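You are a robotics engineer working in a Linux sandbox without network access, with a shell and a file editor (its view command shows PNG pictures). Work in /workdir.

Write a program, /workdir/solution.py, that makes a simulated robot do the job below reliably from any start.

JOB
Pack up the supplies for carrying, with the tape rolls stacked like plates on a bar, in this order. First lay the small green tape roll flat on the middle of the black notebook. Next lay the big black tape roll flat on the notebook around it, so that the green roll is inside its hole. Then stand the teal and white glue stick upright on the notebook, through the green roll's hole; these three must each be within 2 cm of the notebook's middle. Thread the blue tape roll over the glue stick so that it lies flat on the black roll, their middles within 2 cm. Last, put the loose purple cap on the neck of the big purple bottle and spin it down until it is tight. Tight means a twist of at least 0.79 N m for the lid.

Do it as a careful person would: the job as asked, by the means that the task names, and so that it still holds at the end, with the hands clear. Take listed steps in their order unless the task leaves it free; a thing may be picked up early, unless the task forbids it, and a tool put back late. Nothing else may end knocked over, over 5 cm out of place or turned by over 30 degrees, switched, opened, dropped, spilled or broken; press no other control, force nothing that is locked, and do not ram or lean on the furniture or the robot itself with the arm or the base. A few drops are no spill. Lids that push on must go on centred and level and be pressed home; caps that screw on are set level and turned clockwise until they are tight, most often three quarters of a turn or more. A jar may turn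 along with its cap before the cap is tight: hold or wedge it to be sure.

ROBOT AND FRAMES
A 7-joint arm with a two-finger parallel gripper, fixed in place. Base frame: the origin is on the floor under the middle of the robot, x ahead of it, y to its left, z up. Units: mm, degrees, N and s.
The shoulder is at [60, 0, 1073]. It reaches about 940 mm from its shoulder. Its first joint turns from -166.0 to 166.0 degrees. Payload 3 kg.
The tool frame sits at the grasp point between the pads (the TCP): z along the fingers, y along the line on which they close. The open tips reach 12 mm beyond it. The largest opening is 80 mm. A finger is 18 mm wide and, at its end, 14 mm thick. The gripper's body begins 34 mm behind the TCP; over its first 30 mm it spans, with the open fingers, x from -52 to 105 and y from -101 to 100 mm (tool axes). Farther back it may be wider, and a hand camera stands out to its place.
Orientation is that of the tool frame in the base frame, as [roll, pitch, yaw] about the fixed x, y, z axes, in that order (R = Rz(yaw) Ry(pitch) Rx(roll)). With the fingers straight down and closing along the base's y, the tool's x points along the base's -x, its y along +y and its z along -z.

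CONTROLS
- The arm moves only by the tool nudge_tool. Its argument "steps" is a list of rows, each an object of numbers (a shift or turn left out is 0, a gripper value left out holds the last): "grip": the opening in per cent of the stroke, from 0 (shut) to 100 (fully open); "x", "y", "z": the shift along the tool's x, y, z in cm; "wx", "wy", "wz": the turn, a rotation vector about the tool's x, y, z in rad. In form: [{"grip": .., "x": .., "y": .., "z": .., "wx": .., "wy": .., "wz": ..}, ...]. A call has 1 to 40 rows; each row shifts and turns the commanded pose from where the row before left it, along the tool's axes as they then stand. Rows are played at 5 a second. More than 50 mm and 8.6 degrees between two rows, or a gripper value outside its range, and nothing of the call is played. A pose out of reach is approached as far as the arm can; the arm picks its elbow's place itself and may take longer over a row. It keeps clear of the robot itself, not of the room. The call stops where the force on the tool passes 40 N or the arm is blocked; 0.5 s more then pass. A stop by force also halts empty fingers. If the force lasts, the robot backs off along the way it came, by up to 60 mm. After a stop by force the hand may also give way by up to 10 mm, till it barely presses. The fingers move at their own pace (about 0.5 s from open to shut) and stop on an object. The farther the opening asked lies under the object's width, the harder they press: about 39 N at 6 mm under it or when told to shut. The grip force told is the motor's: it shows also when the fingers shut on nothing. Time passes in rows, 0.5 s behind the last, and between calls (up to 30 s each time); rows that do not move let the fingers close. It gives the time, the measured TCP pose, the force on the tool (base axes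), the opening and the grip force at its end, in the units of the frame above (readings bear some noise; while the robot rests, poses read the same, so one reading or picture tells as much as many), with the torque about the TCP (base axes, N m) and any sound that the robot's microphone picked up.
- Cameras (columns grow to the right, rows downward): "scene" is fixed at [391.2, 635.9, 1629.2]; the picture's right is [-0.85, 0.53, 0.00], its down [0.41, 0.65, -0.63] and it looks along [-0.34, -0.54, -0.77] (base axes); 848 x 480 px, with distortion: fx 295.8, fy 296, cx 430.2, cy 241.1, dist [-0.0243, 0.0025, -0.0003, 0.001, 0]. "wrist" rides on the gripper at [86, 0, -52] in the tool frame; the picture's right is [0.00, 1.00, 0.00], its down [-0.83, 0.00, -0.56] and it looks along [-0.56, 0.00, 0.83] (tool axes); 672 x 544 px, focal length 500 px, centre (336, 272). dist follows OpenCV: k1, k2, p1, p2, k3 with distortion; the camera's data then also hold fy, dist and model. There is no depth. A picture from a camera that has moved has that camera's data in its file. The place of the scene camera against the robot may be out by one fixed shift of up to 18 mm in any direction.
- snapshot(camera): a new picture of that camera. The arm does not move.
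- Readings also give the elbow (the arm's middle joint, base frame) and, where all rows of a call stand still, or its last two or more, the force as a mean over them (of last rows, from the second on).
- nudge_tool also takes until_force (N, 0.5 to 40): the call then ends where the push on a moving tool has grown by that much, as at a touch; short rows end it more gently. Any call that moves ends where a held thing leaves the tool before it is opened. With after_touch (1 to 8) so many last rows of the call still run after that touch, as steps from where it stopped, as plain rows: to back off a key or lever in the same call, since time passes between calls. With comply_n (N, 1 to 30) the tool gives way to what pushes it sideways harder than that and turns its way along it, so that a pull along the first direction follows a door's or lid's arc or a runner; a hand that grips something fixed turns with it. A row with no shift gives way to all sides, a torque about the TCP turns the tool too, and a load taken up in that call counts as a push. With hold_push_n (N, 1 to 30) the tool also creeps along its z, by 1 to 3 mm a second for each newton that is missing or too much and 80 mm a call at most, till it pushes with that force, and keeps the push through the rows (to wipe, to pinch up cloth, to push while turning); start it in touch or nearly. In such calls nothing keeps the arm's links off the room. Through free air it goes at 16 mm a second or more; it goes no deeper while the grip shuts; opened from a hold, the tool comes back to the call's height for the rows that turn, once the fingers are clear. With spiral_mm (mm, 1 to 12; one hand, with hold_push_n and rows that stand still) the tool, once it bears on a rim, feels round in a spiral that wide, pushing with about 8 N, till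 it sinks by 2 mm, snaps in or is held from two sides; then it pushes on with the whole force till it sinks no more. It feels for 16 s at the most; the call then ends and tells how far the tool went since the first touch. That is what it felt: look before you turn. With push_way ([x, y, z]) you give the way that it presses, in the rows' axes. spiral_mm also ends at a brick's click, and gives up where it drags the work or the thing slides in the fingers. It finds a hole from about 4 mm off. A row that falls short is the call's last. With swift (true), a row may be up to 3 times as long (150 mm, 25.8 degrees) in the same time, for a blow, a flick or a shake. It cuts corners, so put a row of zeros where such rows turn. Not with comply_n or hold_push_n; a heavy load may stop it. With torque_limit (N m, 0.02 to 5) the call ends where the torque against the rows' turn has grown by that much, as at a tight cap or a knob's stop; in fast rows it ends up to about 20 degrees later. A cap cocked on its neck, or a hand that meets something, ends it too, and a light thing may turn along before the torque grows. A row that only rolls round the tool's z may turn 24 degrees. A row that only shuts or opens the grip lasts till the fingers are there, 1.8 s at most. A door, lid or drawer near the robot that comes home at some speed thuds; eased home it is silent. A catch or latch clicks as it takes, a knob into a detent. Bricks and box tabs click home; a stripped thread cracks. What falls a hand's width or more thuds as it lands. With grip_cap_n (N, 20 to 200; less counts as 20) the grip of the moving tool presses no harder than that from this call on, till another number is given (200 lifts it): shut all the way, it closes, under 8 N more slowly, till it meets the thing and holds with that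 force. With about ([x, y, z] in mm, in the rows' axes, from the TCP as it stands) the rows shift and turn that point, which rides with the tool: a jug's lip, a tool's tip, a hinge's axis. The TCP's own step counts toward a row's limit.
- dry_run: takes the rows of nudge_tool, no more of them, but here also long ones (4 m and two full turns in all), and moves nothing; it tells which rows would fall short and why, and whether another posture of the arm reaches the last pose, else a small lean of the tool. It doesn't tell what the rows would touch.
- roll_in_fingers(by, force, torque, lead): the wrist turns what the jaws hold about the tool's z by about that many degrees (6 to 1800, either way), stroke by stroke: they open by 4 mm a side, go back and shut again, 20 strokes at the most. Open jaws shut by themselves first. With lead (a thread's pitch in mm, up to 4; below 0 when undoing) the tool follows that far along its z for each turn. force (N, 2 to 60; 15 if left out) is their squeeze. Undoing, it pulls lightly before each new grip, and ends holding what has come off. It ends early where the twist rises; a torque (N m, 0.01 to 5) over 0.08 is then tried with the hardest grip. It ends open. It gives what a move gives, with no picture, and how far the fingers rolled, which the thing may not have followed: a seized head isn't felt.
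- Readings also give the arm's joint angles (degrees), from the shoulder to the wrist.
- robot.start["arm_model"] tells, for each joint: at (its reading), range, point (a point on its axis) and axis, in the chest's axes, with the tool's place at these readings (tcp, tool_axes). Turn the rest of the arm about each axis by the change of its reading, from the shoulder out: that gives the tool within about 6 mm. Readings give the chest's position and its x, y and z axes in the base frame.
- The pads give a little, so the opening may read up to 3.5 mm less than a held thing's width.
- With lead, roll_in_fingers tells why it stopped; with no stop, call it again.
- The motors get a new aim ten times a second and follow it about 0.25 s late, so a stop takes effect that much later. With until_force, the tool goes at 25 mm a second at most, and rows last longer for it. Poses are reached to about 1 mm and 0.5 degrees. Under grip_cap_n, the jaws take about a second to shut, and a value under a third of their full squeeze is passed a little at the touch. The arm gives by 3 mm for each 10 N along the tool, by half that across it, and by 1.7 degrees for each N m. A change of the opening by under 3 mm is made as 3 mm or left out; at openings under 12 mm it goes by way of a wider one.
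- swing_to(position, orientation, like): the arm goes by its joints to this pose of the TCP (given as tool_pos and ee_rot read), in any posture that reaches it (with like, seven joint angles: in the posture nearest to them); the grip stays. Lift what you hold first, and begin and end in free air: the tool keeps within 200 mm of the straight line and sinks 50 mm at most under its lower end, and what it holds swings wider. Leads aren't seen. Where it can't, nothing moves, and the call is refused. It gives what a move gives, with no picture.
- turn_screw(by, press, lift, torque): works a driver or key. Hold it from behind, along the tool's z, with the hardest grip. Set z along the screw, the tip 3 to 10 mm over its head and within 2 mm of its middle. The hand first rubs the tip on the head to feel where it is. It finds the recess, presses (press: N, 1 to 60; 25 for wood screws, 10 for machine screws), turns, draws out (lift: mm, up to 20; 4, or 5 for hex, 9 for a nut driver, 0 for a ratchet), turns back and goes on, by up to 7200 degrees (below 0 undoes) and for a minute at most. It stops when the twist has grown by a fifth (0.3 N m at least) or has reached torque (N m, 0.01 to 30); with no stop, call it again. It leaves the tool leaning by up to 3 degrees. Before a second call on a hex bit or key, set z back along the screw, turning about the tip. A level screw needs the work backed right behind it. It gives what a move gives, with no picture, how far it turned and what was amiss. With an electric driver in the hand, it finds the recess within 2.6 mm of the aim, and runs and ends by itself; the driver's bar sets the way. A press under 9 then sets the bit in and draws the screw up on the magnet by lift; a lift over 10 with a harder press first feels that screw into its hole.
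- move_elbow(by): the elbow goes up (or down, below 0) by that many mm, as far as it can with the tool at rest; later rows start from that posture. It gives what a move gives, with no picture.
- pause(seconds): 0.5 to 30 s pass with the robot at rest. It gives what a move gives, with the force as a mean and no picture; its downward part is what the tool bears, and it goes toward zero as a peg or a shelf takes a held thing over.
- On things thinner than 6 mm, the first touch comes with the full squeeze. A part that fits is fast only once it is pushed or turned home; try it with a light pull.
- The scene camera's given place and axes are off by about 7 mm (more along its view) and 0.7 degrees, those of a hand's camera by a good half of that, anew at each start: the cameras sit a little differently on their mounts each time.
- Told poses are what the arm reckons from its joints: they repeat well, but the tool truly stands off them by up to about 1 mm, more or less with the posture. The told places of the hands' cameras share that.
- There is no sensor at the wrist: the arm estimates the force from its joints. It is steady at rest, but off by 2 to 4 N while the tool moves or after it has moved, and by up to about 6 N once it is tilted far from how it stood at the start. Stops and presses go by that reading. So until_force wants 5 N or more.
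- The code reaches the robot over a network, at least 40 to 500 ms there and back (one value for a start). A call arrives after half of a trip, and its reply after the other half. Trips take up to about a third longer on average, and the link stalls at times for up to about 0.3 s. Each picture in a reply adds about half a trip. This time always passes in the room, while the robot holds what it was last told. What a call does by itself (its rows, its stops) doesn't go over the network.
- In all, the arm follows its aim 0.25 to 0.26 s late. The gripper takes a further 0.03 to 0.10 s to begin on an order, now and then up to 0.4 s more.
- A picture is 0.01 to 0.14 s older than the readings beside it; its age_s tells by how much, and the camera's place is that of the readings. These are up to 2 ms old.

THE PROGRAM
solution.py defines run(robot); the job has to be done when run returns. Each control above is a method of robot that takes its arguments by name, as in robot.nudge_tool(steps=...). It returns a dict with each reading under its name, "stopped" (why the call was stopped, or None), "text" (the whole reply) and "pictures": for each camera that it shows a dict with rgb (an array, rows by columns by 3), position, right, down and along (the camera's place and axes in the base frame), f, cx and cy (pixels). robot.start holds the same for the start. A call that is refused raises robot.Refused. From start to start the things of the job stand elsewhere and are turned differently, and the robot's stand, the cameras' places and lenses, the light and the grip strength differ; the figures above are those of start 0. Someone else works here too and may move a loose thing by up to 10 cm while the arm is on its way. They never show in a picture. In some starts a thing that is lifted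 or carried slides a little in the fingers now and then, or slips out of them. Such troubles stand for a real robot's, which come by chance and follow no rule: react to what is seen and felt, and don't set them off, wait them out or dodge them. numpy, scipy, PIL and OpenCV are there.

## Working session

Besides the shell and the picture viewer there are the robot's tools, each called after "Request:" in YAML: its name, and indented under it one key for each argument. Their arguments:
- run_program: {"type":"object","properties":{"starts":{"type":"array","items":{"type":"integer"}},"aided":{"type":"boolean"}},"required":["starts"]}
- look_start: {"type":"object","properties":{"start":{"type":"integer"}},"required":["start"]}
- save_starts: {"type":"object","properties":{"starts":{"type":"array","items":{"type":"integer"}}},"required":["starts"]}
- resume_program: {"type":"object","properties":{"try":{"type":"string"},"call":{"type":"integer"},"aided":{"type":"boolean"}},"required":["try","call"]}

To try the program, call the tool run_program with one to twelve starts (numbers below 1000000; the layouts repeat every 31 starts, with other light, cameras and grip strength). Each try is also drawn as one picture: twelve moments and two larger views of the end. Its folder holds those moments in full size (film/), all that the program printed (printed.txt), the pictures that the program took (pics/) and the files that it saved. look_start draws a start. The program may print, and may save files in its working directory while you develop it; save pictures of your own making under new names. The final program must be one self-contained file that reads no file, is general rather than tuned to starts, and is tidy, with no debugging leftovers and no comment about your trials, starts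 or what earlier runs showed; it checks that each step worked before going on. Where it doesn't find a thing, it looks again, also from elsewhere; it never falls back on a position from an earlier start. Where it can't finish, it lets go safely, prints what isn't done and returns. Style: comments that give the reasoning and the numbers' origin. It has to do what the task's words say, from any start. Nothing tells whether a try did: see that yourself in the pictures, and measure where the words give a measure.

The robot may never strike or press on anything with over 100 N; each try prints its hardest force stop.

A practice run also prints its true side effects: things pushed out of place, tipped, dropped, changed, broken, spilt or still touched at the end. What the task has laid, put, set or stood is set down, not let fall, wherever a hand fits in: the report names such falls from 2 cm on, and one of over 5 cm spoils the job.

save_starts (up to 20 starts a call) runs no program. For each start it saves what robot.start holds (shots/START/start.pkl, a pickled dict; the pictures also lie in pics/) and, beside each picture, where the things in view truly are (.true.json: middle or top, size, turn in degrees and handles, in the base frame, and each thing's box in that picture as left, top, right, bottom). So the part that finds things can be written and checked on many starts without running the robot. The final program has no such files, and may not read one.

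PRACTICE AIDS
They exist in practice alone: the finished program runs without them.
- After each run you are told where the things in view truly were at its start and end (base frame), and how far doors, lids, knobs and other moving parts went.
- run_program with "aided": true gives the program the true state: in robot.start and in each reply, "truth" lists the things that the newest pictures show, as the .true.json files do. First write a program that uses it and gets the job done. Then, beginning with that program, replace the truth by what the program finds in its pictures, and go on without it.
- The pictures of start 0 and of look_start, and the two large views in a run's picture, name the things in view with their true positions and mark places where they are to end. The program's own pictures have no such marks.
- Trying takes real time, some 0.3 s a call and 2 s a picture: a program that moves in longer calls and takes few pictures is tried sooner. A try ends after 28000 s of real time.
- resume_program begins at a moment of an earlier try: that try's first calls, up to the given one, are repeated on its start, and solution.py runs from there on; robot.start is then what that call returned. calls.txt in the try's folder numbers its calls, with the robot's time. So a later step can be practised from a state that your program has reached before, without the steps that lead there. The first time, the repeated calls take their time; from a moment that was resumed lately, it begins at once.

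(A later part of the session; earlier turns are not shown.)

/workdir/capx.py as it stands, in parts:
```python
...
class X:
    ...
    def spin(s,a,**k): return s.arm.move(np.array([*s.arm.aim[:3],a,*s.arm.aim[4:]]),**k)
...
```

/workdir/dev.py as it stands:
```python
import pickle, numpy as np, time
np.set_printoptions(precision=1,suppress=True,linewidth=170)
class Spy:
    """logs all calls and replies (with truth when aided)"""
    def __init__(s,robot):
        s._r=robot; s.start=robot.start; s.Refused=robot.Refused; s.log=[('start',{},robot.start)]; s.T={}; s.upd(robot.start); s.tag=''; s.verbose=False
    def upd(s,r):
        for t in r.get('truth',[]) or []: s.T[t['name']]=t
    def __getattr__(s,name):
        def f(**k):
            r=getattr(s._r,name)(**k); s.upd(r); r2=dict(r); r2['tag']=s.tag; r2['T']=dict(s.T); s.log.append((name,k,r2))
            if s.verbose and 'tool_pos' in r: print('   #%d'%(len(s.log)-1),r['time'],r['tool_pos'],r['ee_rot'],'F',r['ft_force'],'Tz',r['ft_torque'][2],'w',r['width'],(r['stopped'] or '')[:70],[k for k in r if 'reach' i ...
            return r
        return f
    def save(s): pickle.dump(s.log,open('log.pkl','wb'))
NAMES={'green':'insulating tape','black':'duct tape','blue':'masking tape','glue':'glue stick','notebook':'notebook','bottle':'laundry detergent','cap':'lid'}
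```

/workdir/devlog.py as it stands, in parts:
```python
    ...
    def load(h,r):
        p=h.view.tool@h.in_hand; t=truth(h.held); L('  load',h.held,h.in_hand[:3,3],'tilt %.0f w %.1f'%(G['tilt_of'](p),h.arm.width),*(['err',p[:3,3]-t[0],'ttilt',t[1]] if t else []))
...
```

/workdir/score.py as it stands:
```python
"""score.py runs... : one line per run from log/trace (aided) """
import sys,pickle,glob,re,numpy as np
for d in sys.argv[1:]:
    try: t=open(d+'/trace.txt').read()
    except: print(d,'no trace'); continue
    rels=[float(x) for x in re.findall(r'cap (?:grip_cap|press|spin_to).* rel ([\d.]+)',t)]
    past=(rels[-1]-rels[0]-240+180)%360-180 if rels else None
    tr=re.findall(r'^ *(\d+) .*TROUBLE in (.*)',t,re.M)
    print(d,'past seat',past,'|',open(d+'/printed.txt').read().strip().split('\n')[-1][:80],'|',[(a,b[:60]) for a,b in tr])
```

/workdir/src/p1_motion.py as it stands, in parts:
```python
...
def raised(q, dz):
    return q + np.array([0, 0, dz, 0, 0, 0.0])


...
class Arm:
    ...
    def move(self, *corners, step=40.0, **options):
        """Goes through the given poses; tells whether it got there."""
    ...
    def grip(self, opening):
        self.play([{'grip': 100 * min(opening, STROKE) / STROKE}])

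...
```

```bash
cd /workdir && python3 score.py runs/036_*; grep -A200 SCREW_DOWN runs/036_start4/trace.txt | grep -v "cap press\|touch" | cut -c1-190 | head -60
```

```text
runs/036_start0 past seat 24.0 | Done. | []
runs/036_start1 past seat 21.0 | Done. | [('90', 'travel stopped in row 5: the held thing left the tool; the c'), ('105', 'take the glue stick slid in the fingers'), ('152', 'travel stopped in row 14: the held thing left the tool; the ')]
runs/036_start13 past seat 21.0 | Done. | []
runs/036_start19 past seat 21.0 | Done. | [('79', 'set_down the black tape roll does not go down to its place')]
runs/036_start3 past seat 23.0 | Done. | [('98', 'take stopped in row 3: the held thing left the tool; the com')]
runs/036_start4 past seat 19.0 | Done. | []
 140  208.2 SCREW_DOWN
 141  209.8 travel [ 570.   526.3 1230.8    0.     0.   -10. ] elbow -11
 147  218.0   cap grip_cap [ 569.4  527.1 1166.3   28.    -0.1   -4.1] F [-2.2, 2.7, 1.3] Tz -0.12 w 57.4 B [569.0, 526.0] 123.0 0 lid 1179.0 0 rel 114.0 
 154  226.8   cap spin_to [ 570.   526.4 1165.6  -27.9   -0.1   -4.3] F [2.1, 3.0, 17.7] Tz 0.03 w 57.4 B [569.0, 526.0] 123.0 0 lid 1179.0 0 rel 170.0 
 159  235.3   cap grip_cap [ 569.7  527.1 1165.6   27.7   -0.1   -3.8] F [-1.3, 3.2, 2.1] Tz 0.0 w 57.1 B [570.0, 526.0] 123.0 0 lid 1179.0 0 rel 170.0 
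 166  243.3   cap spin_to [ 569.6  526.2 1164.9  -27.5   -0.1   -4.2] F [0.8, 3.1, 18.5] Tz 0.15 w 57.4 B [569.0, 526.0] 123.0 0 lid 1178.0 0 rel 225.0 
 171  252.3   cap grip_cap [ 569.5  526.1 1165.1   28.2   -0.1   -4. ] F [-0.6, 0.9, 0.7] Tz -0.04 w 56.8 B [570.0, 526.0] 123.0 0 lid 1178.0 0 rel 225.0 
 178  260.5   cap spin_to [ 569.3  525.8 1164.5  -27.7    0.    -4.3] F [1.2, 3.1, 16.7] Tz 0.03 w 56.8 B [570.0, 526.0] 123.0 0 lid 1178.0 0 rel 281.0 
 183  269.9   cap grip_cap [ 569.6  525.9 1164.5   28.     0.1   -4. ] F [-0.3, 0.7, 1.4] Tz 0.04 w 56.3 B [570.0, 526.0] 123.0 0 lid 1178.0 0 rel 281.0 
 188  277.1   cap spin_to [ 569.7  526.2 1163.8  -28.     0.1   -4.3] F [-0.9, -1.3, 17.2] Tz -0.06 w 56.3 B [570.0, 526.0] 123.0 0 lid 1177.0 0 rel 337.0 
 193  285.9   cap grip_cap [ 570.   527.  1164.    28.1    0.2   -4.1] F [-0.5, 3.2, 1.1] Tz 0.02 w 56.8 B [570.0, 526.0] 123.0 0 lid 1177.0 0 rel 337.0 
 198  291.8   cap spin_to [ 571.6  524.1 1163.6   -1.7    0.    -4.5] F [0.0, 0.7, 0.5] Tz 0.02 w 56.8 B [571.0, 523.0] 120.0 0 lid 1177.0 0 rel 4.0 stopped in row 7: the torque grew by the 
 198  291.8 TIGHTEN
 203  298.4   cap grip_cap [ 570.5  526.1 1163.6    5.7    0.    -4.2] F [3.4, -0.3, 1.2] Tz 0.05 w 57.4 B [570.0, 524.0] 121.0 0 lid 1177.0 0 rel 4.0 
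 210  306.3   cap spin_to [ 569.6  525.1 1163.2  -17.     0.    -4.8] F [2.4, 3.4, 28.7] Tz 0.41 w 57.4 B [568.0, 524.0] 102.0 0 lid 1177.0 0 rel 8.0 
 215  315.1   cap grip_cap [ 569.8  526.6 1163.7   28.1    0.    -3.9] F [-2.0, 2.3, 1.6] Tz -0.02 w 56.8 B [569.0, 524.0] 103.0 0 lid 1177.0 0 rel 9.0 
 221  320.7   cap spin_to [ 571.   525.7 1163.4   26.2   -0.2   -4.3] F [1.4, 1.9, 2.2] Tz 0.08 w 56.8 B [570.0, 523.0] 101.0 0 lid 1177.0 0 rel 9.0 stopped in row 2: the torque grew by the 
 221  320.7 TIGHTEN
 226  327.5   cap grip_cap [ 569.9  525.9 1163.5    5.8    0.    -4.1] F [1.8, 0.9, 1.7] Tz 0.02 w 57.4 B [569.0, 524.0] 101.0 0 lid 1177.0 0 rel 8.0 
 233  334.9   cap spin_to [ 568.6  525.7 1163.4  -17.1    0.    -4.7] F [2.3, -0.4, 29.2] Tz 0.3 w 57.4 B [567.0, 525.0] 79.0 0 lid 1177.0 0 rel 9.0 
 238  343.7   cap grip_cap [ 568.9  527.  1163.6   27.9   -0.1   -3.8] F [-3.7, -2.1, 1.4] Tz 0.0 w 56.6 B [568.0, 525.0] 79.0 0 lid 1177.0 0 rel 9.0 
 244  349.7   cap spin_to [ 570.1  525.4 1163.5   17.    -0.    -4.4] F [-0.4, 2.1, 1.5] Tz -0.03 w 56.6 B [569.0, 523.0] 68.0 0 lid 1177.0 0 rel 9.0 stopped in row 3: the torque grew by the
 244  349.7 TIGHTEN
 249  356.1   cap grip_cap [ 569.9  526.5 1163.7    6.2   -0.    -4.1] F [2.7, 0.4, 1.0] Tz 0.07 w 57.1 B [569.0, 524.0] 68.0 0 lid 1177.0 0 rel 9.0 
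 256  363.9   cap spin_to [ 568.8  525.4 1163.2  -17.     0.    -4.7] F [-0.4, -0.3, 32.5] Tz 0.45 w 57.1 B [566.0, 524.0] 45.0 0 lid 1177.0 0 rel 9.0 
 261  372.8   cap grip_cap [ 569.3  526.1 1163.7   27.6    0.    -3.9] F [-0.4, 3.7, 2.5] Tz 0.02 w 57.4 B [568.0, 523.0] 44.0 0 lid 1177.0 0 rel 9.0 
 268  379.5   cap spin_to [ 570.7  524.  1163.6   17.3   -0.4   -4.1] F [-4.7, -0.5, 0.5] Tz 0.09 w 57.4 B [569.0, 521.0] 34.0 0 lid 1177.0 0 rel 9.0 stopped in row 3: the torque grew by the
 268  379.5 TIGHTEN
 273  385.9   cap grip_cap [ 570.6  526.6 1163.9    6.     0.1   -4.1] F [0.8, 0.4, 3.3] Tz 0.01 w 56.3 B [568.0, 522.0] 34.0 0 lid 1177.0 0 rel 9.0 
 279  393.0   cap spin_to [ 569.8  526.5 1163.6  -17.2    0.2   -4.9] F [1.1, 1.3, 31.1] Tz 0.34 w 56.3 B [565.0, 524.0] 11.0 0 lid 1177.0 0 rel 9.0 
 284  401.8   cap grip_cap [ 568.6  527.  1163.8   28.1   -0.1   -4. ] F [-2.5, 2.8, 3.4] Tz 0.08 w 56.6 B [567.0, 523.0] 10.0 0 lid 1177.0 0 rel 9.0 
 290  408.2   cap spin_to [ 571.   524.8 1163.5   10.8   -0.6   -4.2] F [0.9, 1.5, 2.1] Tz -0.02 w 56.6 B [569.0, 521.0] -8.0 0 lid 1177.0 0 rel 8.0 stopped in row 4: the torque grew by the 
 290  408.2 TIGHTEN
 295  414.5   cap grip_cap [ 570.7  526.1 1163.6    6.1    0.1   -3.9] F [0.1, -1.5, 2.2] Tz 0.01 w 57.1 B [568.0, 522.0] -7.0 0 lid 1177.0 0 rel 9.0 
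 302  422.1   cap spin_to [ 569.1  526.1 1163.3  -16.8   -0.    -4.6] F [1.2, 0.0, 29.6] Tz 0.54 w 57.1 B [565.0, 523.0] -30.0 0 lid 1177.0 0 rel 9.0 
 329  524.3   cap spin_to [ 569.6  526.9 1163.4   -5.9    0.2   -4.3] F [-2.8, -0.1, 0.2] Tz -0.07 w 56.6 B [564.0, 522.0] -16.0 0 lid 1177.0 0 rel 13.0 
```

```bash
cd /workdir && grep -A200 SCREW_DOWN runs/036_start19/trace.txt | grep -v "cap press\|touch" | cut -c1-190 | head -70;  grep -A200 SCREW_DOWN runs/036_start1/trace.txt | grep -v "touch" | cut -c1-170 | tail -32
```

```text
 170  223.4 SCREW_DOWN
 171  224.8 travel [ 237.3  745.3 1230.8    0.     0.   -18. ] elbow -19
 177  232.6   cap grip_cap [ 237.6  745.2 1169.3   27.9    0.1  -13.7] F [-0.9, -2.7, -0.8] Tz -0.08 w 57.1 B [237.0, 746.0] -34.0 0 lid 1179.0 0 rel 281.0 
 184  239.3   cap spin_to [ 237.4  744.9 1169.3   16.3    0.   -14.4] F [0.1, 1.8, 0.8] Tz 0.05 w 57.1 B [237.0, 745.0] -34.0 0 lid 1179.0 0 rel 292.0 stopped in row 3: the torque grew by th
 184  239.3 TIGHTEN
 189  245.6   cap grip_cap [ 237.5  745.2 1169.4    6.2    0.   -14.4] F [-1.1, -1.8, -0.3] Tz 0.03 w 56.3 B [237.0, 746.0] -34.0 0 lid 1179.0 0 rel 292.0 
 196  253.3   cap spin_to [ 237.   744.8 1169.4  -18.     0.1  -15.3] F [0.9, 0.0, 29.2] Tz 0.05 w 56.3 B [237.0, 745.0] -34.0 0 lid 1179.0 0 rel 317.0 
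 201  261.9   cap grip_cap [ 237.5  745.1 1169.1   27.9   -0.2  -14.1] F [-0.7, -1.5, 0.3] Tz -0.03 w 57.1 B [237.0, 746.0] -34.0 0 lid 1179.0 0 rel 317.0 
 208  269.7   cap spin_to [ 236.9  744.3 1168.6  -27.6    0.1  -14.8] F [0.1, 3.5, 20.8] Tz 0.08 w 57.1 B [237.0, 745.0] -34.0 0 lid 1179.0 0 rel 12.0 
 213  278.9   cap grip_cap [ 237.5  745.  1168.4   28.     0.   -14. ] F [-1.7, -1.1, 0.8] Tz -0.03 w 56.5 B [237.0, 745.0] -34.0 0 lid 1178.0 0 rel 12.0 
 218  287.0   cap spin_to [ 236.8  745.1 1168.   -26.4   -0.   -14.6] F [-0.9, -0.2, 0.2] Tz 0.17 w 56.5 B [237.0, 745.0] -34.0 0 lid 1178.0 0 rel 67.0 stopped in row 10: the torque grew by 
 218  287.0 TIGHTEN
 223  294.0   cap grip_cap [ 237.2  745.  1168.     6.3   -0.1  -14.3] F [-1.8, -0.5, -0.1] Tz 0.03 w 56.8 B [237.0, 745.0] -34.0 0 lid 1178.0 0 rel 67.0 
 230  301.3   cap spin_to [ 236.9  745.1 1167.6  -17.7    0.1  -14.8] F [-0.3, 0.6, 28.4] Tz 0.1 w 56.5 B [237.0, 745.0] -34.0 0 lid 1178.0 0 rel 91.0 
 235  309.7   cap grip_cap [ 237.8  745.5 1167.7   28.1    0.1  -13.8] F [-1.8, -0.6, 2.0] Tz -0.1 w 56.3 B [237.0, 746.0] -34.0 0 lid 1178.0 0 rel 91.0 
 242  318.1   cap spin_to [ 237.3  745.  1167.   -27.8    0.1  -14.7] F [2.3, 1.5, 18.2] Tz 0.1 w 56.3 B [237.0, 745.0] -34.0 0 lid 1177.0 0 rel 147.0 
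 247  327.0   cap grip_cap [ 237.1  745.7 1167.1   28.2    0.   -14.1] F [-0.3, -0.7, 1.6] Tz -0.11 w 56.3 B [237.0, 745.0] -34.0 0 lid 1177.0 0 rel 146.0 
 253  333.4   cap spin_to [ 236.8  744.5 1167.    -0.9    0.   -14.5] F [0.5, -1.7, 2.8] Tz -0.13 w 56.3 B [237.0, 744.0] -39.0 0 lid 1177.0 0 rel 170.0 stopped in row 6: the torque grew by 
 253  333.4 TIGHTEN
 258  339.5   cap grip_cap [ 237.   745.2 1166.5    6.    -0.1  -14.2] F [0.0, -0.7, 1.1] Tz 0.01 w 57.4 B [237.0, 744.0] -39.0 0 lid 1177.0 0 rel 170.0 
 265  347.0   cap spin_to [ 236.8  743.6 1166.6  -16.6   -0.   -14.8] F [-0.5, 0.4, 28.2] Tz 0.62 w 57.1 B [236.0, 742.0] -56.0 0 lid 1177.0 0 rel 175.0 
 272  352.4   cap spin_to [ 236.4  746.2 1166.8  -18.1    0.   -14.3] F [-3.8, -0.6, 2.3] Tz -0.01 w 57.1 B [235.0, 745.0] -58.0 0 lid 1177.0 0 rel 174.0 
 280  361.5   cap spin_to [ 237.8  745.7 1166.6  -17.6   -0.1  -14.3] F [-0.9, -4.6, 3.5] Tz 0.02 w 57.1 B [237.0, 745.0] -58.0 0 lid 1177.0 0 rel 173.0 
 288  371.7   cap spin_to [ 237.3  746.1 1166.3  -17.5   -0.1  -14.1] F [-1.5, -0.7, 3.5] Tz 0.14 w 57.1 B [237.0, 745.0] -54.0 0 lid 1177.0 0 rel 177.0 
 296  379.6   cap spin_to [ 237.8  745.8 1166.3  -17.6    0.   -14. ] F [-3.4, -2.3, 4.6] Tz 0.14 w 57.1 B [237.0, 745.0] -53.0 0 lid 1177.0 0 rel 177.0 
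 304  387.4   cap spin_to [ 237.7  746.2 1166.4  -17.8   -0.1  -14. ] F [0.2, 2.1, 3.4] Tz 0.02 w 57.1 B [237.0, 745.0] -53.0 0 lid 1177.0 0 rel 177.0 
 312  396.4   cap spin_to [ 237.3  745.5 1166.2  -17.4    0.   -13.7] F [-2.7, -4.4, 4.5] Tz 0.15 w 56.8 B [237.0, 745.0] -51.0 0 lid 1177.0 0 rel 178.0 
 320  404.7   cap spin_to [ 238.1  744.4 1166.2  -17.3    0.1  -13.8] F [0.0, -1.5, 3.5] Tz 0.04 w 56.8 B [237.0, 743.0] -52.0 0 lid 1177.0 0 rel 176.0 
 328  411.8   cap spin_to [ 236.8  745.1 1166.1  -17.7    0.4  -13.4] F [-1.6, -3.3, 3.6] Tz 0.14 w 56.5 B [236.0, 744.0] -52.0 0 lid 1177.0 0 rel 175.0 
 336  419.1   cap spin_to [ 235.7  744.7 1166.   -17.5    0.5  -13.2] F [-3.2, -4.4, 2.6] Tz 0.19 w 56.5 B [235.0, 744.0] -51.0 0 lid 1177.0 0 rel 176.0 
 344  428.7   cap spin_to [ 236.7  745.1 1166.3  -17.6    0.2  -13.7] F [-0.5, -1.8, 1.9] Tz 0.27 w 56.3 B [236.0, 744.0] -50.0 0 lid 1177.0 0 rel 175.0 
 352  439.6   cap spin_to [ 237.6  745.5 1166.1  -17.6    0.   -13.7] F [-0.1, -6.4, 2.5] Tz -0.01 w 56.3 B [237.0, 744.0] -50.0 0 lid 1177.0 0 rel 175.0 
 359  448.0   cap spin_to [ 237.9  745.4 1166.3  -17.7    0.   -13.8] F [-1.1, -0.8, 5.2] Tz 0.02 w 56.3 B [237.0, 744.0] -52.0 0 lid 1177.0 0 rel 173.0 
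 368  469.1   cap spin_to [ 236.6  745.9 1166.3  -17.6   -0.1  -14.1] F [-0.1, -1.8, 2.3] Tz 0.41 w 56.3 B [235.0, 744.0] -51.0 0 lid 1177.0 0 rel 173.0 
 392  536.3   cap spin_to [ 237.3  746.  1167.2   -6.1   -0.   -14.6] F [-0.7, -1.5, 2.1] Tz 0.01 w 56.0 B [236.0, 742.0] -40.0 0 lid 1177.0 0 rel 172.0 
 397  543.5   cap grip_cap [ 236.   746.  1166.8   28.3   -0.2  -13.9] F [-4.5, 0.1, 2.5] Tz -0.13 w 57.1 B [237.0, 743.0] -40.0 0 lid 1177.0 0 rel 173.0 
 404  549.7   cap spin_to [ 237.9  744.8 1166.8   23.    -0.1  -14.2] F [-0.6, -4.2, 3.2] Tz -0.06 w 57.1 B [238.0, 742.0] -45.0 0 lid 1177.0 0 rel 173.0 stopped in row 3: the torque grew by
 404  549.7 TIGHTEN
 409  556.1   cap grip_cap [ 238.3  745.  1166.7    5.9   -0.1  -14.1] F [1.7, -0.6, 0.9] Tz 0.11 w 57.1 B [238.0, 742.0] -45.0 0 lid 1177.0 0 rel 173.0 
 416  563.6   cap spin_to [ 235.9  744.2 1166.8  -17.     0.   -14.9] F [2.2, 2.9, 28.9] Tz 0.4 w 57.1 B [234.0, 741.0] -67.0 0 lid 1177.0 0 rel 174.0 
 421  572.3   cap grip_cap [ 235.5  746.1 1166.9   27.8   -0.2  -13.8] F [-1.7, -2.4, 2.0] Tz -0.05 w 57.4 B [236.0, 742.0] -67.0 0 lid 1177.0 0 rel 174.0 
 427  578.1   cap spin_to [ 238.4  744.5 1166.8   17.    -0.3  -14.3] F [-0.4, -0.4, 3.0] Tz -0.11 w 57.4 B [239.0, 740.0] -79.0 0 lid 1177.0 0 rel 173.0 stopped in row 3: the torque grew by
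 427  578.1 TIGHTEN
 432  584.1   cap grip_cap [ 237.3  745.5 1166.7    6.5   -0.2  -13.6] F [1.5, -2.3, 1.1] Tz 0.12 w 56.0 B [237.0, 741.0] -78.0 0 lid 1177.0 0 rel 174.0 
 439  591.9   cap spin_to [ 237.   743.1 1166.6  -16.9    0.1  -14.5] F [0.3, -2.2, 29.0] Tz 0.64 w 56.0 B [234.0, 739.0] -100.0 0 lid 1177.0 0 rel 175.0 
 445  603.9   cap spin_to [ 237.2  745.5 1166.6  -17.9   -0.1  -14.7] F [0.3, 1.0, 2.0] Tz 0.29 w 56.0 B [234.0, 741.0] -105.0 0 lid 1177.0 0 rel 171.0 
 458  635.3   cap spin_to [ 238.4  745.9 1166.8  -17.4   -0.1  -14.6] F [-2.0, -4.2, 3.0] Tz 0.25 w 56.0 B [235.0, 740.0] -98.0 0 lid 1177.0 0 rel 177.0 
 485  721.9   cap spin_to [ 238.5  746.  1166.8   -5.9    0.1  -14.4] F [-0.4, -0.9, 0.4] Tz -0.03 w 56.0 B [236.0, 738.0] -81.0 0 lid 1177.0 0 rel 182.0 
 220  321.8   cap press [ 348.2  573.3 1165.4   45.    -0.3   -0.6] F [1.5, 0.2, 19.5] Tz 0.15 w 56.8 B [349.0, 572.0] -51.0 0 lid 1178.0 0 rel 41.0 
 221  325.7   cap spin_to [ 349.   573.1 1164.5  -44.8   -0.1   -0.7] F [2.6, -3.1, 15.9] Tz 0.32 w 56.8 B [349.0, 572.0] -51.0 0 lid 1177.0 0 rel 131.0 
 226  335.9   cap grip_cap [ 348.2  573.4 1164.2   44.9   -0.2    0.2] F [1.9, -1.5, 1.1] Tz 0.22 w 57.1 B [349.0, 572.0] -51.0 0 lid 1177.0 0 rel 131.0 
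 230  340.0   cap press [ 348.1  573.4 1164.2   44.8   -0.2   -0.1] F [1.6, 0.2, 19.5] Tz 0.15 w 57.1 B [349.0, 572.0] -51.0 0 lid 1177.0 0 rel 131.0 
 231  343.5   cap spin_to [ 349.2  572.8 1163.5  -25.3    0.1   -0.5] F [3.3, 1.9, 0.7] Tz 0.19 w 57.1 B [349.0, 572.0] -51.0 0 lid 1177.0 0 rel 201.0 stopped in row 14: 
 231  343.5 TIGHTEN
 236  351.3   cap grip_cap [ 348.5  573.3 1163.6    6.1   -0.1   -0. ] F [1.8, 0.7, 0.1] Tz 0.1 w 57.4 B [349.0, 572.0] -51.0 0 lid 1177.0 0 rel 201.0 
 242  358.1   cap press [ 348.5  573.4 1163.4    6.1   -0.1   -0.9] F [4.1, 3.5, 31.4] Tz 0.14 w 57.4 B [349.0, 572.0] -51.0 0 lid 1177.0 0 rel 201.0 
 243  359.9   cap spin_to [ 348.4  574.8 1163.4  -14.1    0.    -0.9] F [1.2, 0.9, 1.6] Tz 0.1 w 57.4 B [348.0, 573.0] -64.0 0 lid 1177.0 0 rel 208.0 stopped in row 5: th
 248  368.3   cap grip_cap [ 347.6  572.8 1163.5   45.4    0.3   -0.1] F [1.0, 0.5, -0.2] Tz 0.13 w 56.8 B [348.0, 573.0] -64.0 0 lid 1177.0 0 rel 208.0 
 252  372.4   cap press [ 347.6  572.9 1163.5   45.4    0.1   -0.3] F [1.9, -0.4, 19.2] Tz 0.16 w 56.8 B [348.0, 573.0] -64.0 0 lid 1177.0 0 rel 208.0 
 253  373.6   cap spin_to [ 347.6  572.6 1163.5   39.1   -0.1   -0.4] F [2.3, 0.2, 0.8] Tz 0.11 w 56.8 B [348.0, 573.0] -71.0 0 lid 1177.0 0 rel 207.0 stopped in row 3: t
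 253  373.6 TIGHTEN
 258  381.5   cap grip_cap [ 347.7  573.9 1163.7    6.1   -0.2   -0. ] F [2.2, -0.3, -0.3] Tz 0.14 w 57.4 B [348.0, 573.0] -71.0 0 lid 1177.0 0 rel 207.0 
 264  388.2   cap press [ 347.6  574.  1163.5    6.1   -0.2   -0.8] F [4.0, 1.1, 31.0] Tz 0.17 w 57.4 B [348.0, 573.0] -71.0 0 lid 1177.0 0 rel 207.0 
 265  389.9   cap spin_to [ 348.8  572.1 1163.4  -17.3   -0.    -0.8] F [2.7, -0.5, 31.5] Tz 0.73 w 57.4 B [349.0, 571.0] -93.0 0 lid 1177.0 0 rel 209.0 
 269  393.4   cap press [ 348.8  572.1 1163.4  -17.5    0.    -0.8] F [2.0, -3.1, 33.3] Tz 0.65 w 57.4 B [349.0, 571.0] -93.0 0 lid 1177.0 0 rel 209.0 
 271  395.3   cap spin_to [ 347.9  574.1 1163.2  -18.     0.    -0.6] F [1.0, 0.6, 1.3] Tz 0.21 w 57.4 B [348.0, 573.0] -94.0 0 lid 1177.0 0 rel 208.0 
 277  401.8   cap press [ 347.6  574.1 1163.1  -18.     0.1   -0.6] F [0.3, 1.4, 30.6] Tz 0.15 w 57.4 B [348.0, 573.0] -94.0 0 lid 1177.0 0 rel 208.0 
 279  404.2   cap spin_to [ 349.2  572.9 1162.9  -17.8   -0.1   -0.6] F [2.6, 0.4, 3.0] Tz 0.22 w 57.4 B [350.0, 572.0] -93.0 0 lid 1177.0 0 rel 209.0 
 285  410.6   cap press [ 349.1  572.9 1162.8  -17.9   -0.1   -0.7] F [3.1, -0.9, 29.7] Tz 0.21 w 57.4 B [349.0, 572.0] -93.0 0 lid 1177.0 0 rel 209.0 
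 288  421.1   cap press [ 348.4  572.8 1163.1  -17.1   -0.1   -0.9] F [4.0, -1.7, 30.1] Tz 0.62 w 57.4 B [349.0, 572.0] -91.0 0 lid 1177.0 0 rel 210.0 
 289  430.1   cap press [ 347.4  573.  1163.3  -17.4   -0.1   -0.9] F [1.4, -0.2, 30.8] Tz 0.48 w 57.4 B [348.0, 572.0] -91.0 0 lid 1177.0 0 rel 211.0 
 293  441.5   cap press [ 348.   573.1 1163.2  -17.5   -0.1   -0.8] F [1.0, -0.6, 31.0] Tz 0.5 w 57.4 B [348.0, 572.0] -90.0 0 lid 1177.0 0 rel 212.0 
 294  450.2   cap press [ 348.4  573.1 1163.2  -17.3   -0.2   -0.9] F [6.3, 4.0, 30.6] Tz 0.52 w 57.4 B [349.0, 572.0] -90.0 0 lid 1177.0 0 rel 212.0 
 296  459.9   cap press [ 347.8  573.3 1163.2  -17.2   -0.1   -0.9] F [1.0, 0.7, 29.7] Tz 0.63 w 57.4 B [348.0, 573.0] -89.0 0 lid 1177.0 0 rel 213.0 
 297  468.6   cap press [ 347.8  573.1 1163.2  -17.5   -0.1   -0.9] F [0.7, -0.7, 29.6] Tz 0.54 w 57.4 B [348.0, 572.0] -89.0 0 lid 1177.0 0 rel 213.0 
 298  477.4   cap press [ 348.   573.4 1163.1  -17.3    0.    -0.9] F [1.4, 1.6, 30.6] Tz 0.55 w 57.4 B [348.0, 573.0] -89.0 0 lid 1177.0 0 rel 213.0 
 301  487.9   cap press [ 347.8  573.3 1163.1  -17.3    0.    -0.9] F [2.7, 0.2, 31.1] Tz 0.56 w 57.4 B [348.0, 572.0] -88.0 0 lid 1177.0 0 rel 214.0 
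 303  497.6   cap press [ 348.1  573.5 1163.1  -17.3    0.    -0.9] F [1.8, 2.8, 31.3] Tz 0.4 w 57.4 B [348.0, 573.0] -88.0 0 lid 1177.0 0 rel 213.0 
 310  513.8   cap press [ 347.9  573.2 1163.3  -17.9   -0.1   -0.3] F [1.4, -0.4, -1.8] Tz 0.31 w 57.4 B [348.0, 572.0] -88.0 0 lid 1177.0 0 rel 214.0 
 311  514.9   cap spin_to [ 348.   573.5 1163.3   -6.3   -0.1   -0.4] F [-0.2, 1.8, -1.2] Tz 0.14 w 57.4 B [348.0, 573.0] -77.0 0 lid 1177.0 0 rel 213.0 
```

```bash
cd /workdir && cat > solution.py <<'E'
exec(open('/workdir/capx.py').read())
def run(robot):
    x=X(robot); a=x.arm; a.grip(80); q=a.aim.copy(); q[3:]=[20,0,0]
    a.move(q); a.move(raised(q,-20),step=4,until_force=6); a.move(raised(a.aim,2)); 
    for s in range(-90,181,15): x.spin(s); x.r.snapshot(camera='wrist')
    x.spin(0); a.move(raised(a.aim,65))
    for s in range(-90,181,45): x.spin(s); x.r.snapshot(camera='wrist')
    x.r.save()
E
```

```text
(no output)
```

Request:
resume_program:
  try: "runs/008_start6"
  call: 15
  aided: true

```text
start 6: the program ran to its end; ended at 114 s after 58 calls; force stops 0; side effects: none; picture: runs/037_start6/film.png
truly, at the start (base frame, mm): insulating tape middle [260.0, 397.0, 919.0], turned -143.0 degrees; notebook middle [509.0, 368.0, 916.0], turned 45.0 degrees; duct tape middle [808.0, 97.0, 934.0], turned 58.0 degrees; glue stick middle [473.0, 185.0, 958.0], turned 127.0 degrees; masking tape middle [605.0, 133.0, 922.0], turned -135.0 degrees; laundry detergent middle [363.0, 499.0, 1051.0], turned -150.0 degrees; lid middle [177.0, 573.0, 930.0], turned 45.0 degrees
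truly, at the end (base frame, mm): insulating tape middle [260.0, 397.0, 919.0], turned -143.0 degrees; notebook middle [509.0, 368.0, 916.0], turned 45.0 degrees; duct tape middle [808.0, 97.0, 934.0], turned 58.0 degrees; glue stick middle [473.0, 185.0, 958.0], turned 127.0 degrees; masking tape middle [605.0, 133.0, 922.0], turned -135.0 degrees; laundry detergent middle [363.0, 499.0, 1051.0], turned -150.0 degrees; lid middle [363.0, 499.0, 1177.0], turned -143.0 degrees; tape measure middle [481.0, 608.0, 943.0], turned 115.0 degrees; pencil middle [622.0, 453.0, 914.0], turned 127.0 degrees; marker pen middle [665.0, 509.0, 919.0], turned 142.0 degrees
```

```bash
cd /workdir && python3 - <<'E'
import pickle,cv2,numpy as np,glob
L=pickle.load(open(sorted(glob.glob('runs/*_start6/log.pkl'))[-1],'rb'))
P=[r['pictures']['wrist']['rgb'] for n,k,r in L if n=='snapshot']
ims=[cv2.resize(p[:,:,::-1],(336,272)) for p in P[0:19:2][:8]+P[19:23]]
cv2.imwrite('tmp.png',np.vstack([np.hstack(ims[i:i+4]) for i in (0,4,8)]))
E
```

```text
(no output)
```

View /workdir/tmp.png

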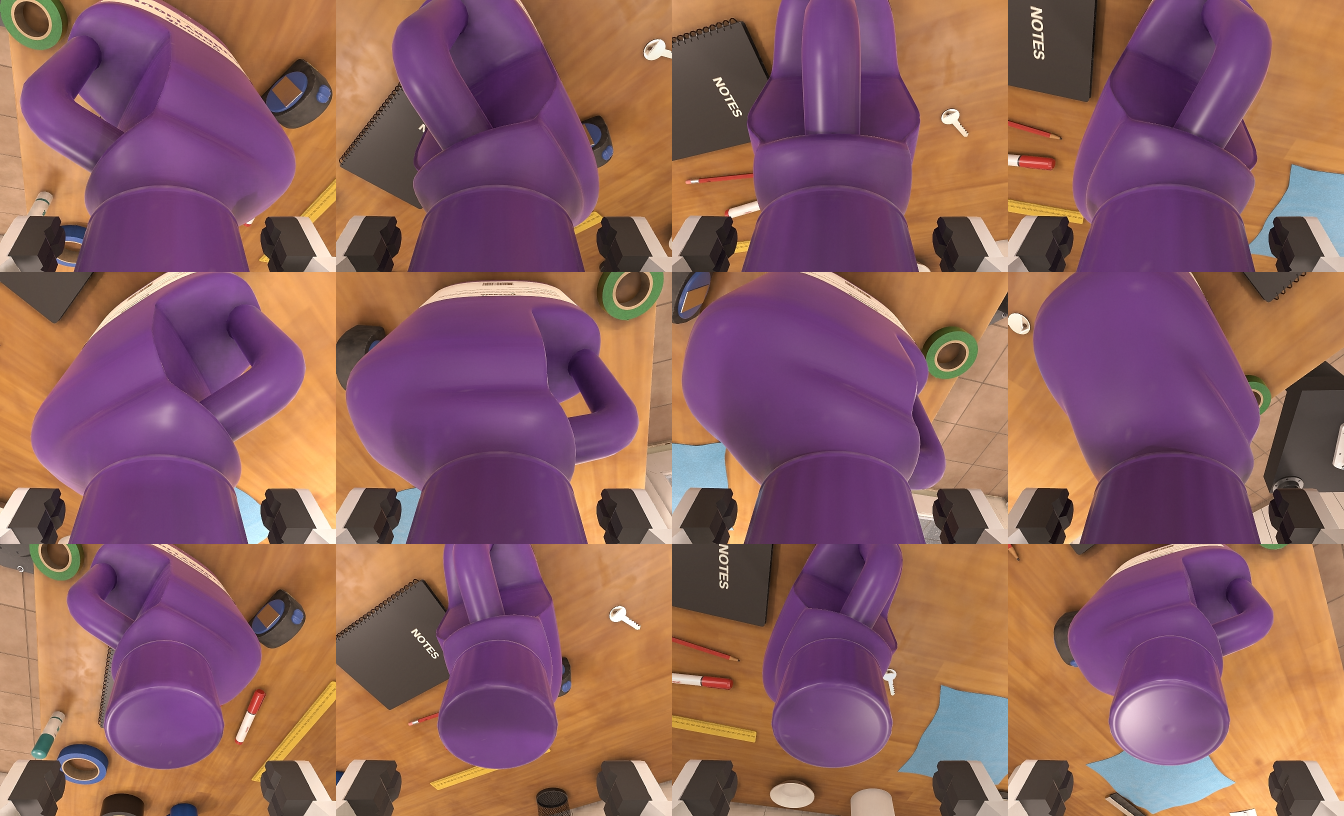

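```bash
cd /workdir && sed -n '/TAKE black/,/TAKE glue/p' runs/036_start19/trace.txt | cut -c1-150 | head -60; echo; sed -n '/TAKE glue/,/SCREW/p' runs/036_start1/trace.txt | grep -v "travel\|grasp" | cut -c1-140 | head -70
```

```text
  46   66.8 TAKE black
  46   66.8 grasp black [839.4 318.2 946.2 -34.2  -0.  -24. ] gap 26
  49   73.3 travel [ 839.4  318.2 1034.7  -34.2   -0.   -24. ] elbow 44
  51   74.1   see black True [853.9 362.6 933.6] tilt 0 m 0.89 sh 0.79 lvl 909.6 err [-1.1 -0.4 -0.4] ttilt 0
  53   75.5   see black True [854.4 362.3 933.6] tilt 0 m 0.82 sh 0.62 lvl 909.6 err [-0.6 -0.7 -0.4] ttilt 0
  58   81.2   load black [ 4.9 47.6 11. ] tilt 1 w 18.3 err [-1.4  1.1 -0.6] ttilt 0
  59   84.3 travel [ 548.9  381.4 1008.5   -1.9    0.2  -24.1] elbow 6
  60   84.3   load black [ 4.9 47.6 11. ] tilt 0 w 18.3 err [-2.4  0.4 -0.4] ttilt 0
  60   84.3   see green True [575.2 347.8 932.1] tilt 0 m 0.93 sh 1.00 lvl 909.6 err [0.2 0.8 0.1] ttilt 0
  61   86.2 travel [ 610.6  315.9 1008.5   18.2    0.2  -24.1] elbow 3
  62   86.2   load black [ 7.2 47.3 10. ] tilt 6 w 18.3 err [-3.6 -2.1 -0.6] ttilt 1
  63   87.3 place black [611.6 316.9 957.3  17.8   2.  -29.7] gap 26
  64   89.6 touch 22.8 z 980.1 [-0.6, -0.8, -2.9]
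  66   92.6 travel [ 545.1  377.6 1007.3    9.7    2.   -29.7] elbow 1
  67   92.6   load black [ 8.7 47.2 12.7] tilt 1 w 18.0 err [-4.4 -2.2 -2.5] ttilt 10
  67   92.6   see green True [574.9 348.7 932.1] tilt 0 m 0.93 sh 0.97 lvl 909.6 err [-0.1  1.7  0.1] ttilt 0
  68   94.4 travel [ 611.3  317.8 1010.4   17.7    2.   -29.7] elbow -0
  69   94.4   load black [ 8.7 47.2 12.7] tilt 1 w 18.0 err [-4.  -2.9 -3.2] ttilt 10
  70   95.3 place black [611.3 317.8 960.4  17.7   2.  -29.7] gap 29
  71   97.6 touch 23.4 z 983.8 [-0.6, 0.0, -3.1]
  73  100.8 travel [ 544.8  378.5 1010.4    9.7    2.   -29.7] elbow 0
  74  100.8   load black [ 8.7 47.2 12.7] tilt 1 w 18.0 err [-4.1 -2.8 -3.2] ttilt 10
  74  100.8   see green True [575.  348.3 932.1] tilt 0 m 0.95 sh 0.97 lvl 909.6 err [0.  0.3 0.1] ttilt 0
  75  103.0 travel [ 611.4  317.4 1010.4   17.7    2.   -29.7] elbow -1
  76  103.0   load black [ 8.7 47.2 12.7] tilt 0 w 18.0 err [-4.4 -2.8 -2.4] ttilt 10
  77  103.9 place black [611.4 317.4 960.4  17.7   2.  -29.7] gap 29
  78  106.3 touch 23.1 z 983.5 [-2.2, -1.5, -2.0]
  79  107.4 TROUBLE in set_down the black tape roll does not go down to its place
  79  107.4 RECOVER
  79  107.4 PUT_BACK
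  81  111.3 travel [845.9 315.3 997.4 -34.2   2.  -29.7] elbow 50
  83  115.4 touch 6.8 z 954.2 [-0.6, -2.2, 0.1]
  83  115.4 LET_GO
  85  117.7 HUNT black
  86  120.3 travel [ 730.8  306.9 1140.3    0.    -0.   -10. ] elbow 11
  87  120.3   see black True [857.3 364.6 932.7] tilt 0 m 0.78 sh 1.00 lvl 908.7 err [-1.7  0.6 -1.3] ttilt 0
  87  120.3 TAKE black
  87  120.3 grasp black [829.1 403.1 944.7   8.6   0.  -28. ] gap 17
  89  123.7 travel [ 829.1  403.1 1033.7    8.6    0.   -28. ] elbow -1
  91  124.5   see black True [860.3 364.7 933. ] tilt 0 m 0.85 sh 0.72 lvl 909.0 err [ 1.3  0.7 -1. ] ttilt 0
  93  125.7   see black True [859.8 364.5 933.5] tilt 0 m 0.70 sh 0.65 lvl 909.5 err [ 0.8  0.5 -0.5] ttilt 0
  98  131.4   load black [  4.8 -48.    9.8] tilt 1 w 20.6 err [-0.9 -1.1  0.9] ttilt 0
  99  134.0 travel [ 614.7  334.8 1007.1   40.6   -0.4  -28.1] elbow -30
 100  134.0   load black [  4.8 -48.    9.8] tilt 1 w 20.6 err [ 0.2 -1.3  0.4] ttilt 1
 100  134.0   see green True [574.7 347.7 932. ] tilt 0 m 0.96 sh 1.00 lvl 909.5 err [-0.3 -0.3 -0. ] ttilt 0
 101  136.0 travel [ 528.9  362.4 1007.1   34.    -0.4  -28.1] elbow -12
 102  136.0   load black [  4.  -48.    8.3] tilt 1 w 20.6 err [ 0.1 -1.4  2.6] ttilt 1
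 103  136.9 place black [528.9 362.5 955.4  34.   -0.4 -28.1] gap 27
 104  140.2 touch 3.2 z 958.6 [-1.8, -0.2, -2.4]
 104  140.2 LET_GO
 108  143.5   see black True [574.  350.6 946.5] tilt 0 m 0.84 sh 0.74 lvl 909.5 err [ 0.   0.6 -0.5] ttilt 0
 108  143.5 TAKE glue

  77  115.7 TAKE glue
  82  121.4   see glue True [526.2 197.  959.1] tilt 0 m 0.88 sh 1.00 lvl 910.6 err [0.2 2.  1.1] ttilt 0
  84  123.0   see glue True [525.8 196.7 959.1] tilt 0 m 0.90 sh 1.00 lvl 910.6 err [-0.2  1.7  1.1] ttilt 0
  89  130.0   load glue [-0.2 -0.3 23.2] tilt 0 w 24.1 err [-0.6  1.6  0.4] ttilt 0
  90  132.4 RECOVER
  91  134.1 HUNT glue
  94  136.9   see glue True [525.6 242.1 959.1] tilt 0 m 0.87 sh 1.00 lvl 910.6 err [-0.4  1.1  1.1] ttilt 0
  94  136.9 TAKE glue
  98  141.9   see glue True [525.2 242.  959.1] tilt 0 m 0.88 sh 1.00 lvl 910.6 err [-0.8  1.   1.1] ttilt 0
 100  143.5   see glue True [524.9 241.8 959.1] tilt 0 m 0.88 sh 1.00 lvl 910.6 err [-1.1  0.8  1.1] ttilt 0
 105  150.3   load glue [ 0.2  0.3 40.6] tilt 0 w 23.8 err [ 0.2  1.3 -0.5] ttilt 1
 105  150.3 TROUBLE in take the glue stick slid in the fingers
 105  150.3 RECOVER
 105  150.3 PUT_BACK
 107  153.4 touch -0.6 z 999.0 [1.0, 0.2, 1.9]
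 107  153.4 LET_GO
 109  156.3 HUNT glue
 112  159.7   see glue True [524.2 243.1 959.1] tilt 0 m 0.86 sh 1.00 lvl 910.6 err [0.2 1.1 1.1] ttilt 0
 112  159.7 TAKE glue
 116  164.6   see glue True [524.2 242.9 959.1] tilt 0 m 0.88 sh 1.00 lvl 910.6 err [0.2 0.9 1.1] ttilt 0
 118  166.1   see glue True [524.2 242.9 959.1] tilt 0 m 0.90 sh 1.00 lvl 910.6 err [0.2 0.9 1.1] ttilt 0
 123  172.7   load glue [ 0.   0.5 24.6] tilt 0 w 23.8 err [0.2 2.2 0.7] ttilt 0
 125  175.7   load glue [ 0.   0.5 24.6] tilt 1 w 23.8 err [-0.5  1.9  0.9] ttilt 0
 125  175.7   see green True [461.1 357.8 933.1] tilt 0 m 0.91 sh 0.92 lvl 910.6 err [0.1 1.8 1.1] ttilt 0
 127  177.6   load glue [ 0.   0.5 24.6] tilt 0 w 23.8 err [-0.   1.5  0.6] ttilt 0
 127  177.6   see green True [460.7 357.7 933.1] tilt 0 m 0.94 sh 0.60 lvl 910.6 err [-0.3  1.7  1.1] ttilt 0
 128  178.9 place glue [461.2 357.5 996.7  18.2   0.1   0.1] gap 52
 129  182.6 touch 20.3 z 1017.0 [-0.6, 2.5, 0.7]
 132  186.1   load glue [ 0.   0.5 24.6] tilt 1 w 23.8 err [-0.3  1.5  0.2] ttilt 0
 132  186.1   see green True [461.  357.8 933.1] tilt 0 m 0.92 sh 0.90 lvl 910.6 err [-0.   1.8  1.1] ttilt 0
 134  188.1   load glue [ 0.   0.5 24.6] tilt 0 w 23.8 err [-0.1  1.2  0.8] ttilt 0
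 134  188.1   see green True [460.6 357.7 933.1] tilt 0 m 0.93 sh 0.60 lvl 910.6 err [-0.4  1.7  1.1] ttilt 0
 135  189.5 place glue [461.1 357.5 996.7  18.2   0.1   0.1] gap 51
 136  194.1 touch 0.2 z 996.9 [-0.1, -0.9, 3.0]
 136  194.1 LET_GO
 140  198.2   see glue True [461.4 357.3 972.1] tilt 0 m 0.60 sh 1.00 lvl 910.6 err [-0.6  0.3  1.1] ttilt 0
 140  198.2 TAKE blue
 144  205.1   see blue True [817.8  31.9 923. ] tilt 0 m 1.00 sh 1.00 lvl 910.5 err [0.8 1.9 1. ] ttilt 0
 146  206.7   see blue True [817.9  31.8 923. ] tilt 0 m 1.00 sh 0.64 lvl 910.5 err [0.9 1.8 1. ] ttilt 0
 151  212.4   load blue [ -0.9 -46.    8.5] tilt 1 w 16.2 err [-0.2  1.5  0.2] ttilt 0
 152  216.9 RECOVER
 153  218.6 HUNT blue
 155  220.8   see blue True [590.8 275.2 922.9] tilt 0 m 0.97 sh 1.00 lvl 910.4 err [-0.2  1.2  0.9] ttilt 0
 155  220.8 TAKE blue
 159  226.1   see blue True [590.7 275.5 923. ] tilt 0 m 0.99 sh 1.00 lvl 910.5 err [-0.3  1.5  1. ] ttilt 0
 161  227.7   see blue True [590.8 275.4 922.9] tilt 0 m 1.00 sh 0.53 lvl 910.4 err [-0.2  1.4  0.9] ttilt 0
 166  233.4   load blue [ 0.  46.6  7.5] tilt 0 w 17.5 err [-0.9  1.7  0.5] ttilt 0
 168  237.8   load blue [ 0.  46.6  7.5] tilt 0 w 17.5 err [-1.1  1.1  0.6] ttilt 0
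 168  237.8   see glue True [461.1 357.9 971.9] tilt 0 m 0.70 sh 0.89 lvl 910.4 err [-0.9  0.9  0.9] ttilt 0
 170  240.0   load blue [ 0.  46.6  7.5] tilt 0 w 17.8 err [-1.2  1.   0.8] ttilt 0
 171  241.2 place blue [499.5 318.5 991.3  12.1   0.1  -0.1] gap 100
 172  246.0 touch 0.1 z 991.4 [2.2, 1.2, 1.4]
 172  246.0 LET_GO
 176  249.6   see blue True [466.3 350.7 983.9] tilt 0 m 0.99 sh 0.80 lvl 910.4 err [0.3 0.7 0.9] ttilt 0
 176  249.6 TAKE cap
 180  258.9   see cap True [176.8 573.  930.4] tilt 0 m 0.94 sh 1.00 lvl 910.4 err [-0.2  0.   0.4] ttilt 0
 182  260.5   see cap True [176.5 573.5 930.4] tilt 0 m 0.90 sh 1.00 lvl 910.4 err [-0.5  0.5  0.4] ttilt 0
 187  267.2   load cap [0.4 0.6 2.1] tilt 0 w 57.4 err [-0.8 -0.   0. ] ttilt 0
 189  271.4   load cap [0.4 0.6 2.1] tilt 1 w 57.4 err [-1.2  0.   0.8] ttilt 0
 189  271.4   see mouth True [ 348.2  573.1 1162.9] tilt 0 m 0.91 sh 1.00 lvl 910.4 err [-0.8  1.1  0.4] ttilt 0
 191  273.0   load cap [0.4 0.6 2.1] tilt 0 w 57.4 err [-0.9 -0.2 -0.1] ttilt 0
 191  273.0   see mouth True [ 348.3  572.8 1162.9] tilt 0 m 0.98 sh 0.58 lvl 910.4 err [-0.7  0.8  0.4] ttilt 0
 192  274.3 place cap [ 348.9  573.2 1181.5   20.7    0.2   -0.1] gap 12
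 193  276.4 touch 33.9 z 1215.4 [0.7, 1.4, 2.6]
 194  282.4   cap feel_round [ 347.9  572.3 1182.    20.6    0.3   -0.1] F [-0.3, 0.2, 0.8] Tz 0.14 w 57.4 B [349.0, 572.0] -51.0 0 lid 1179
 194  282.4 LET_GO
 196  285.2 SCREW_DOWN
```

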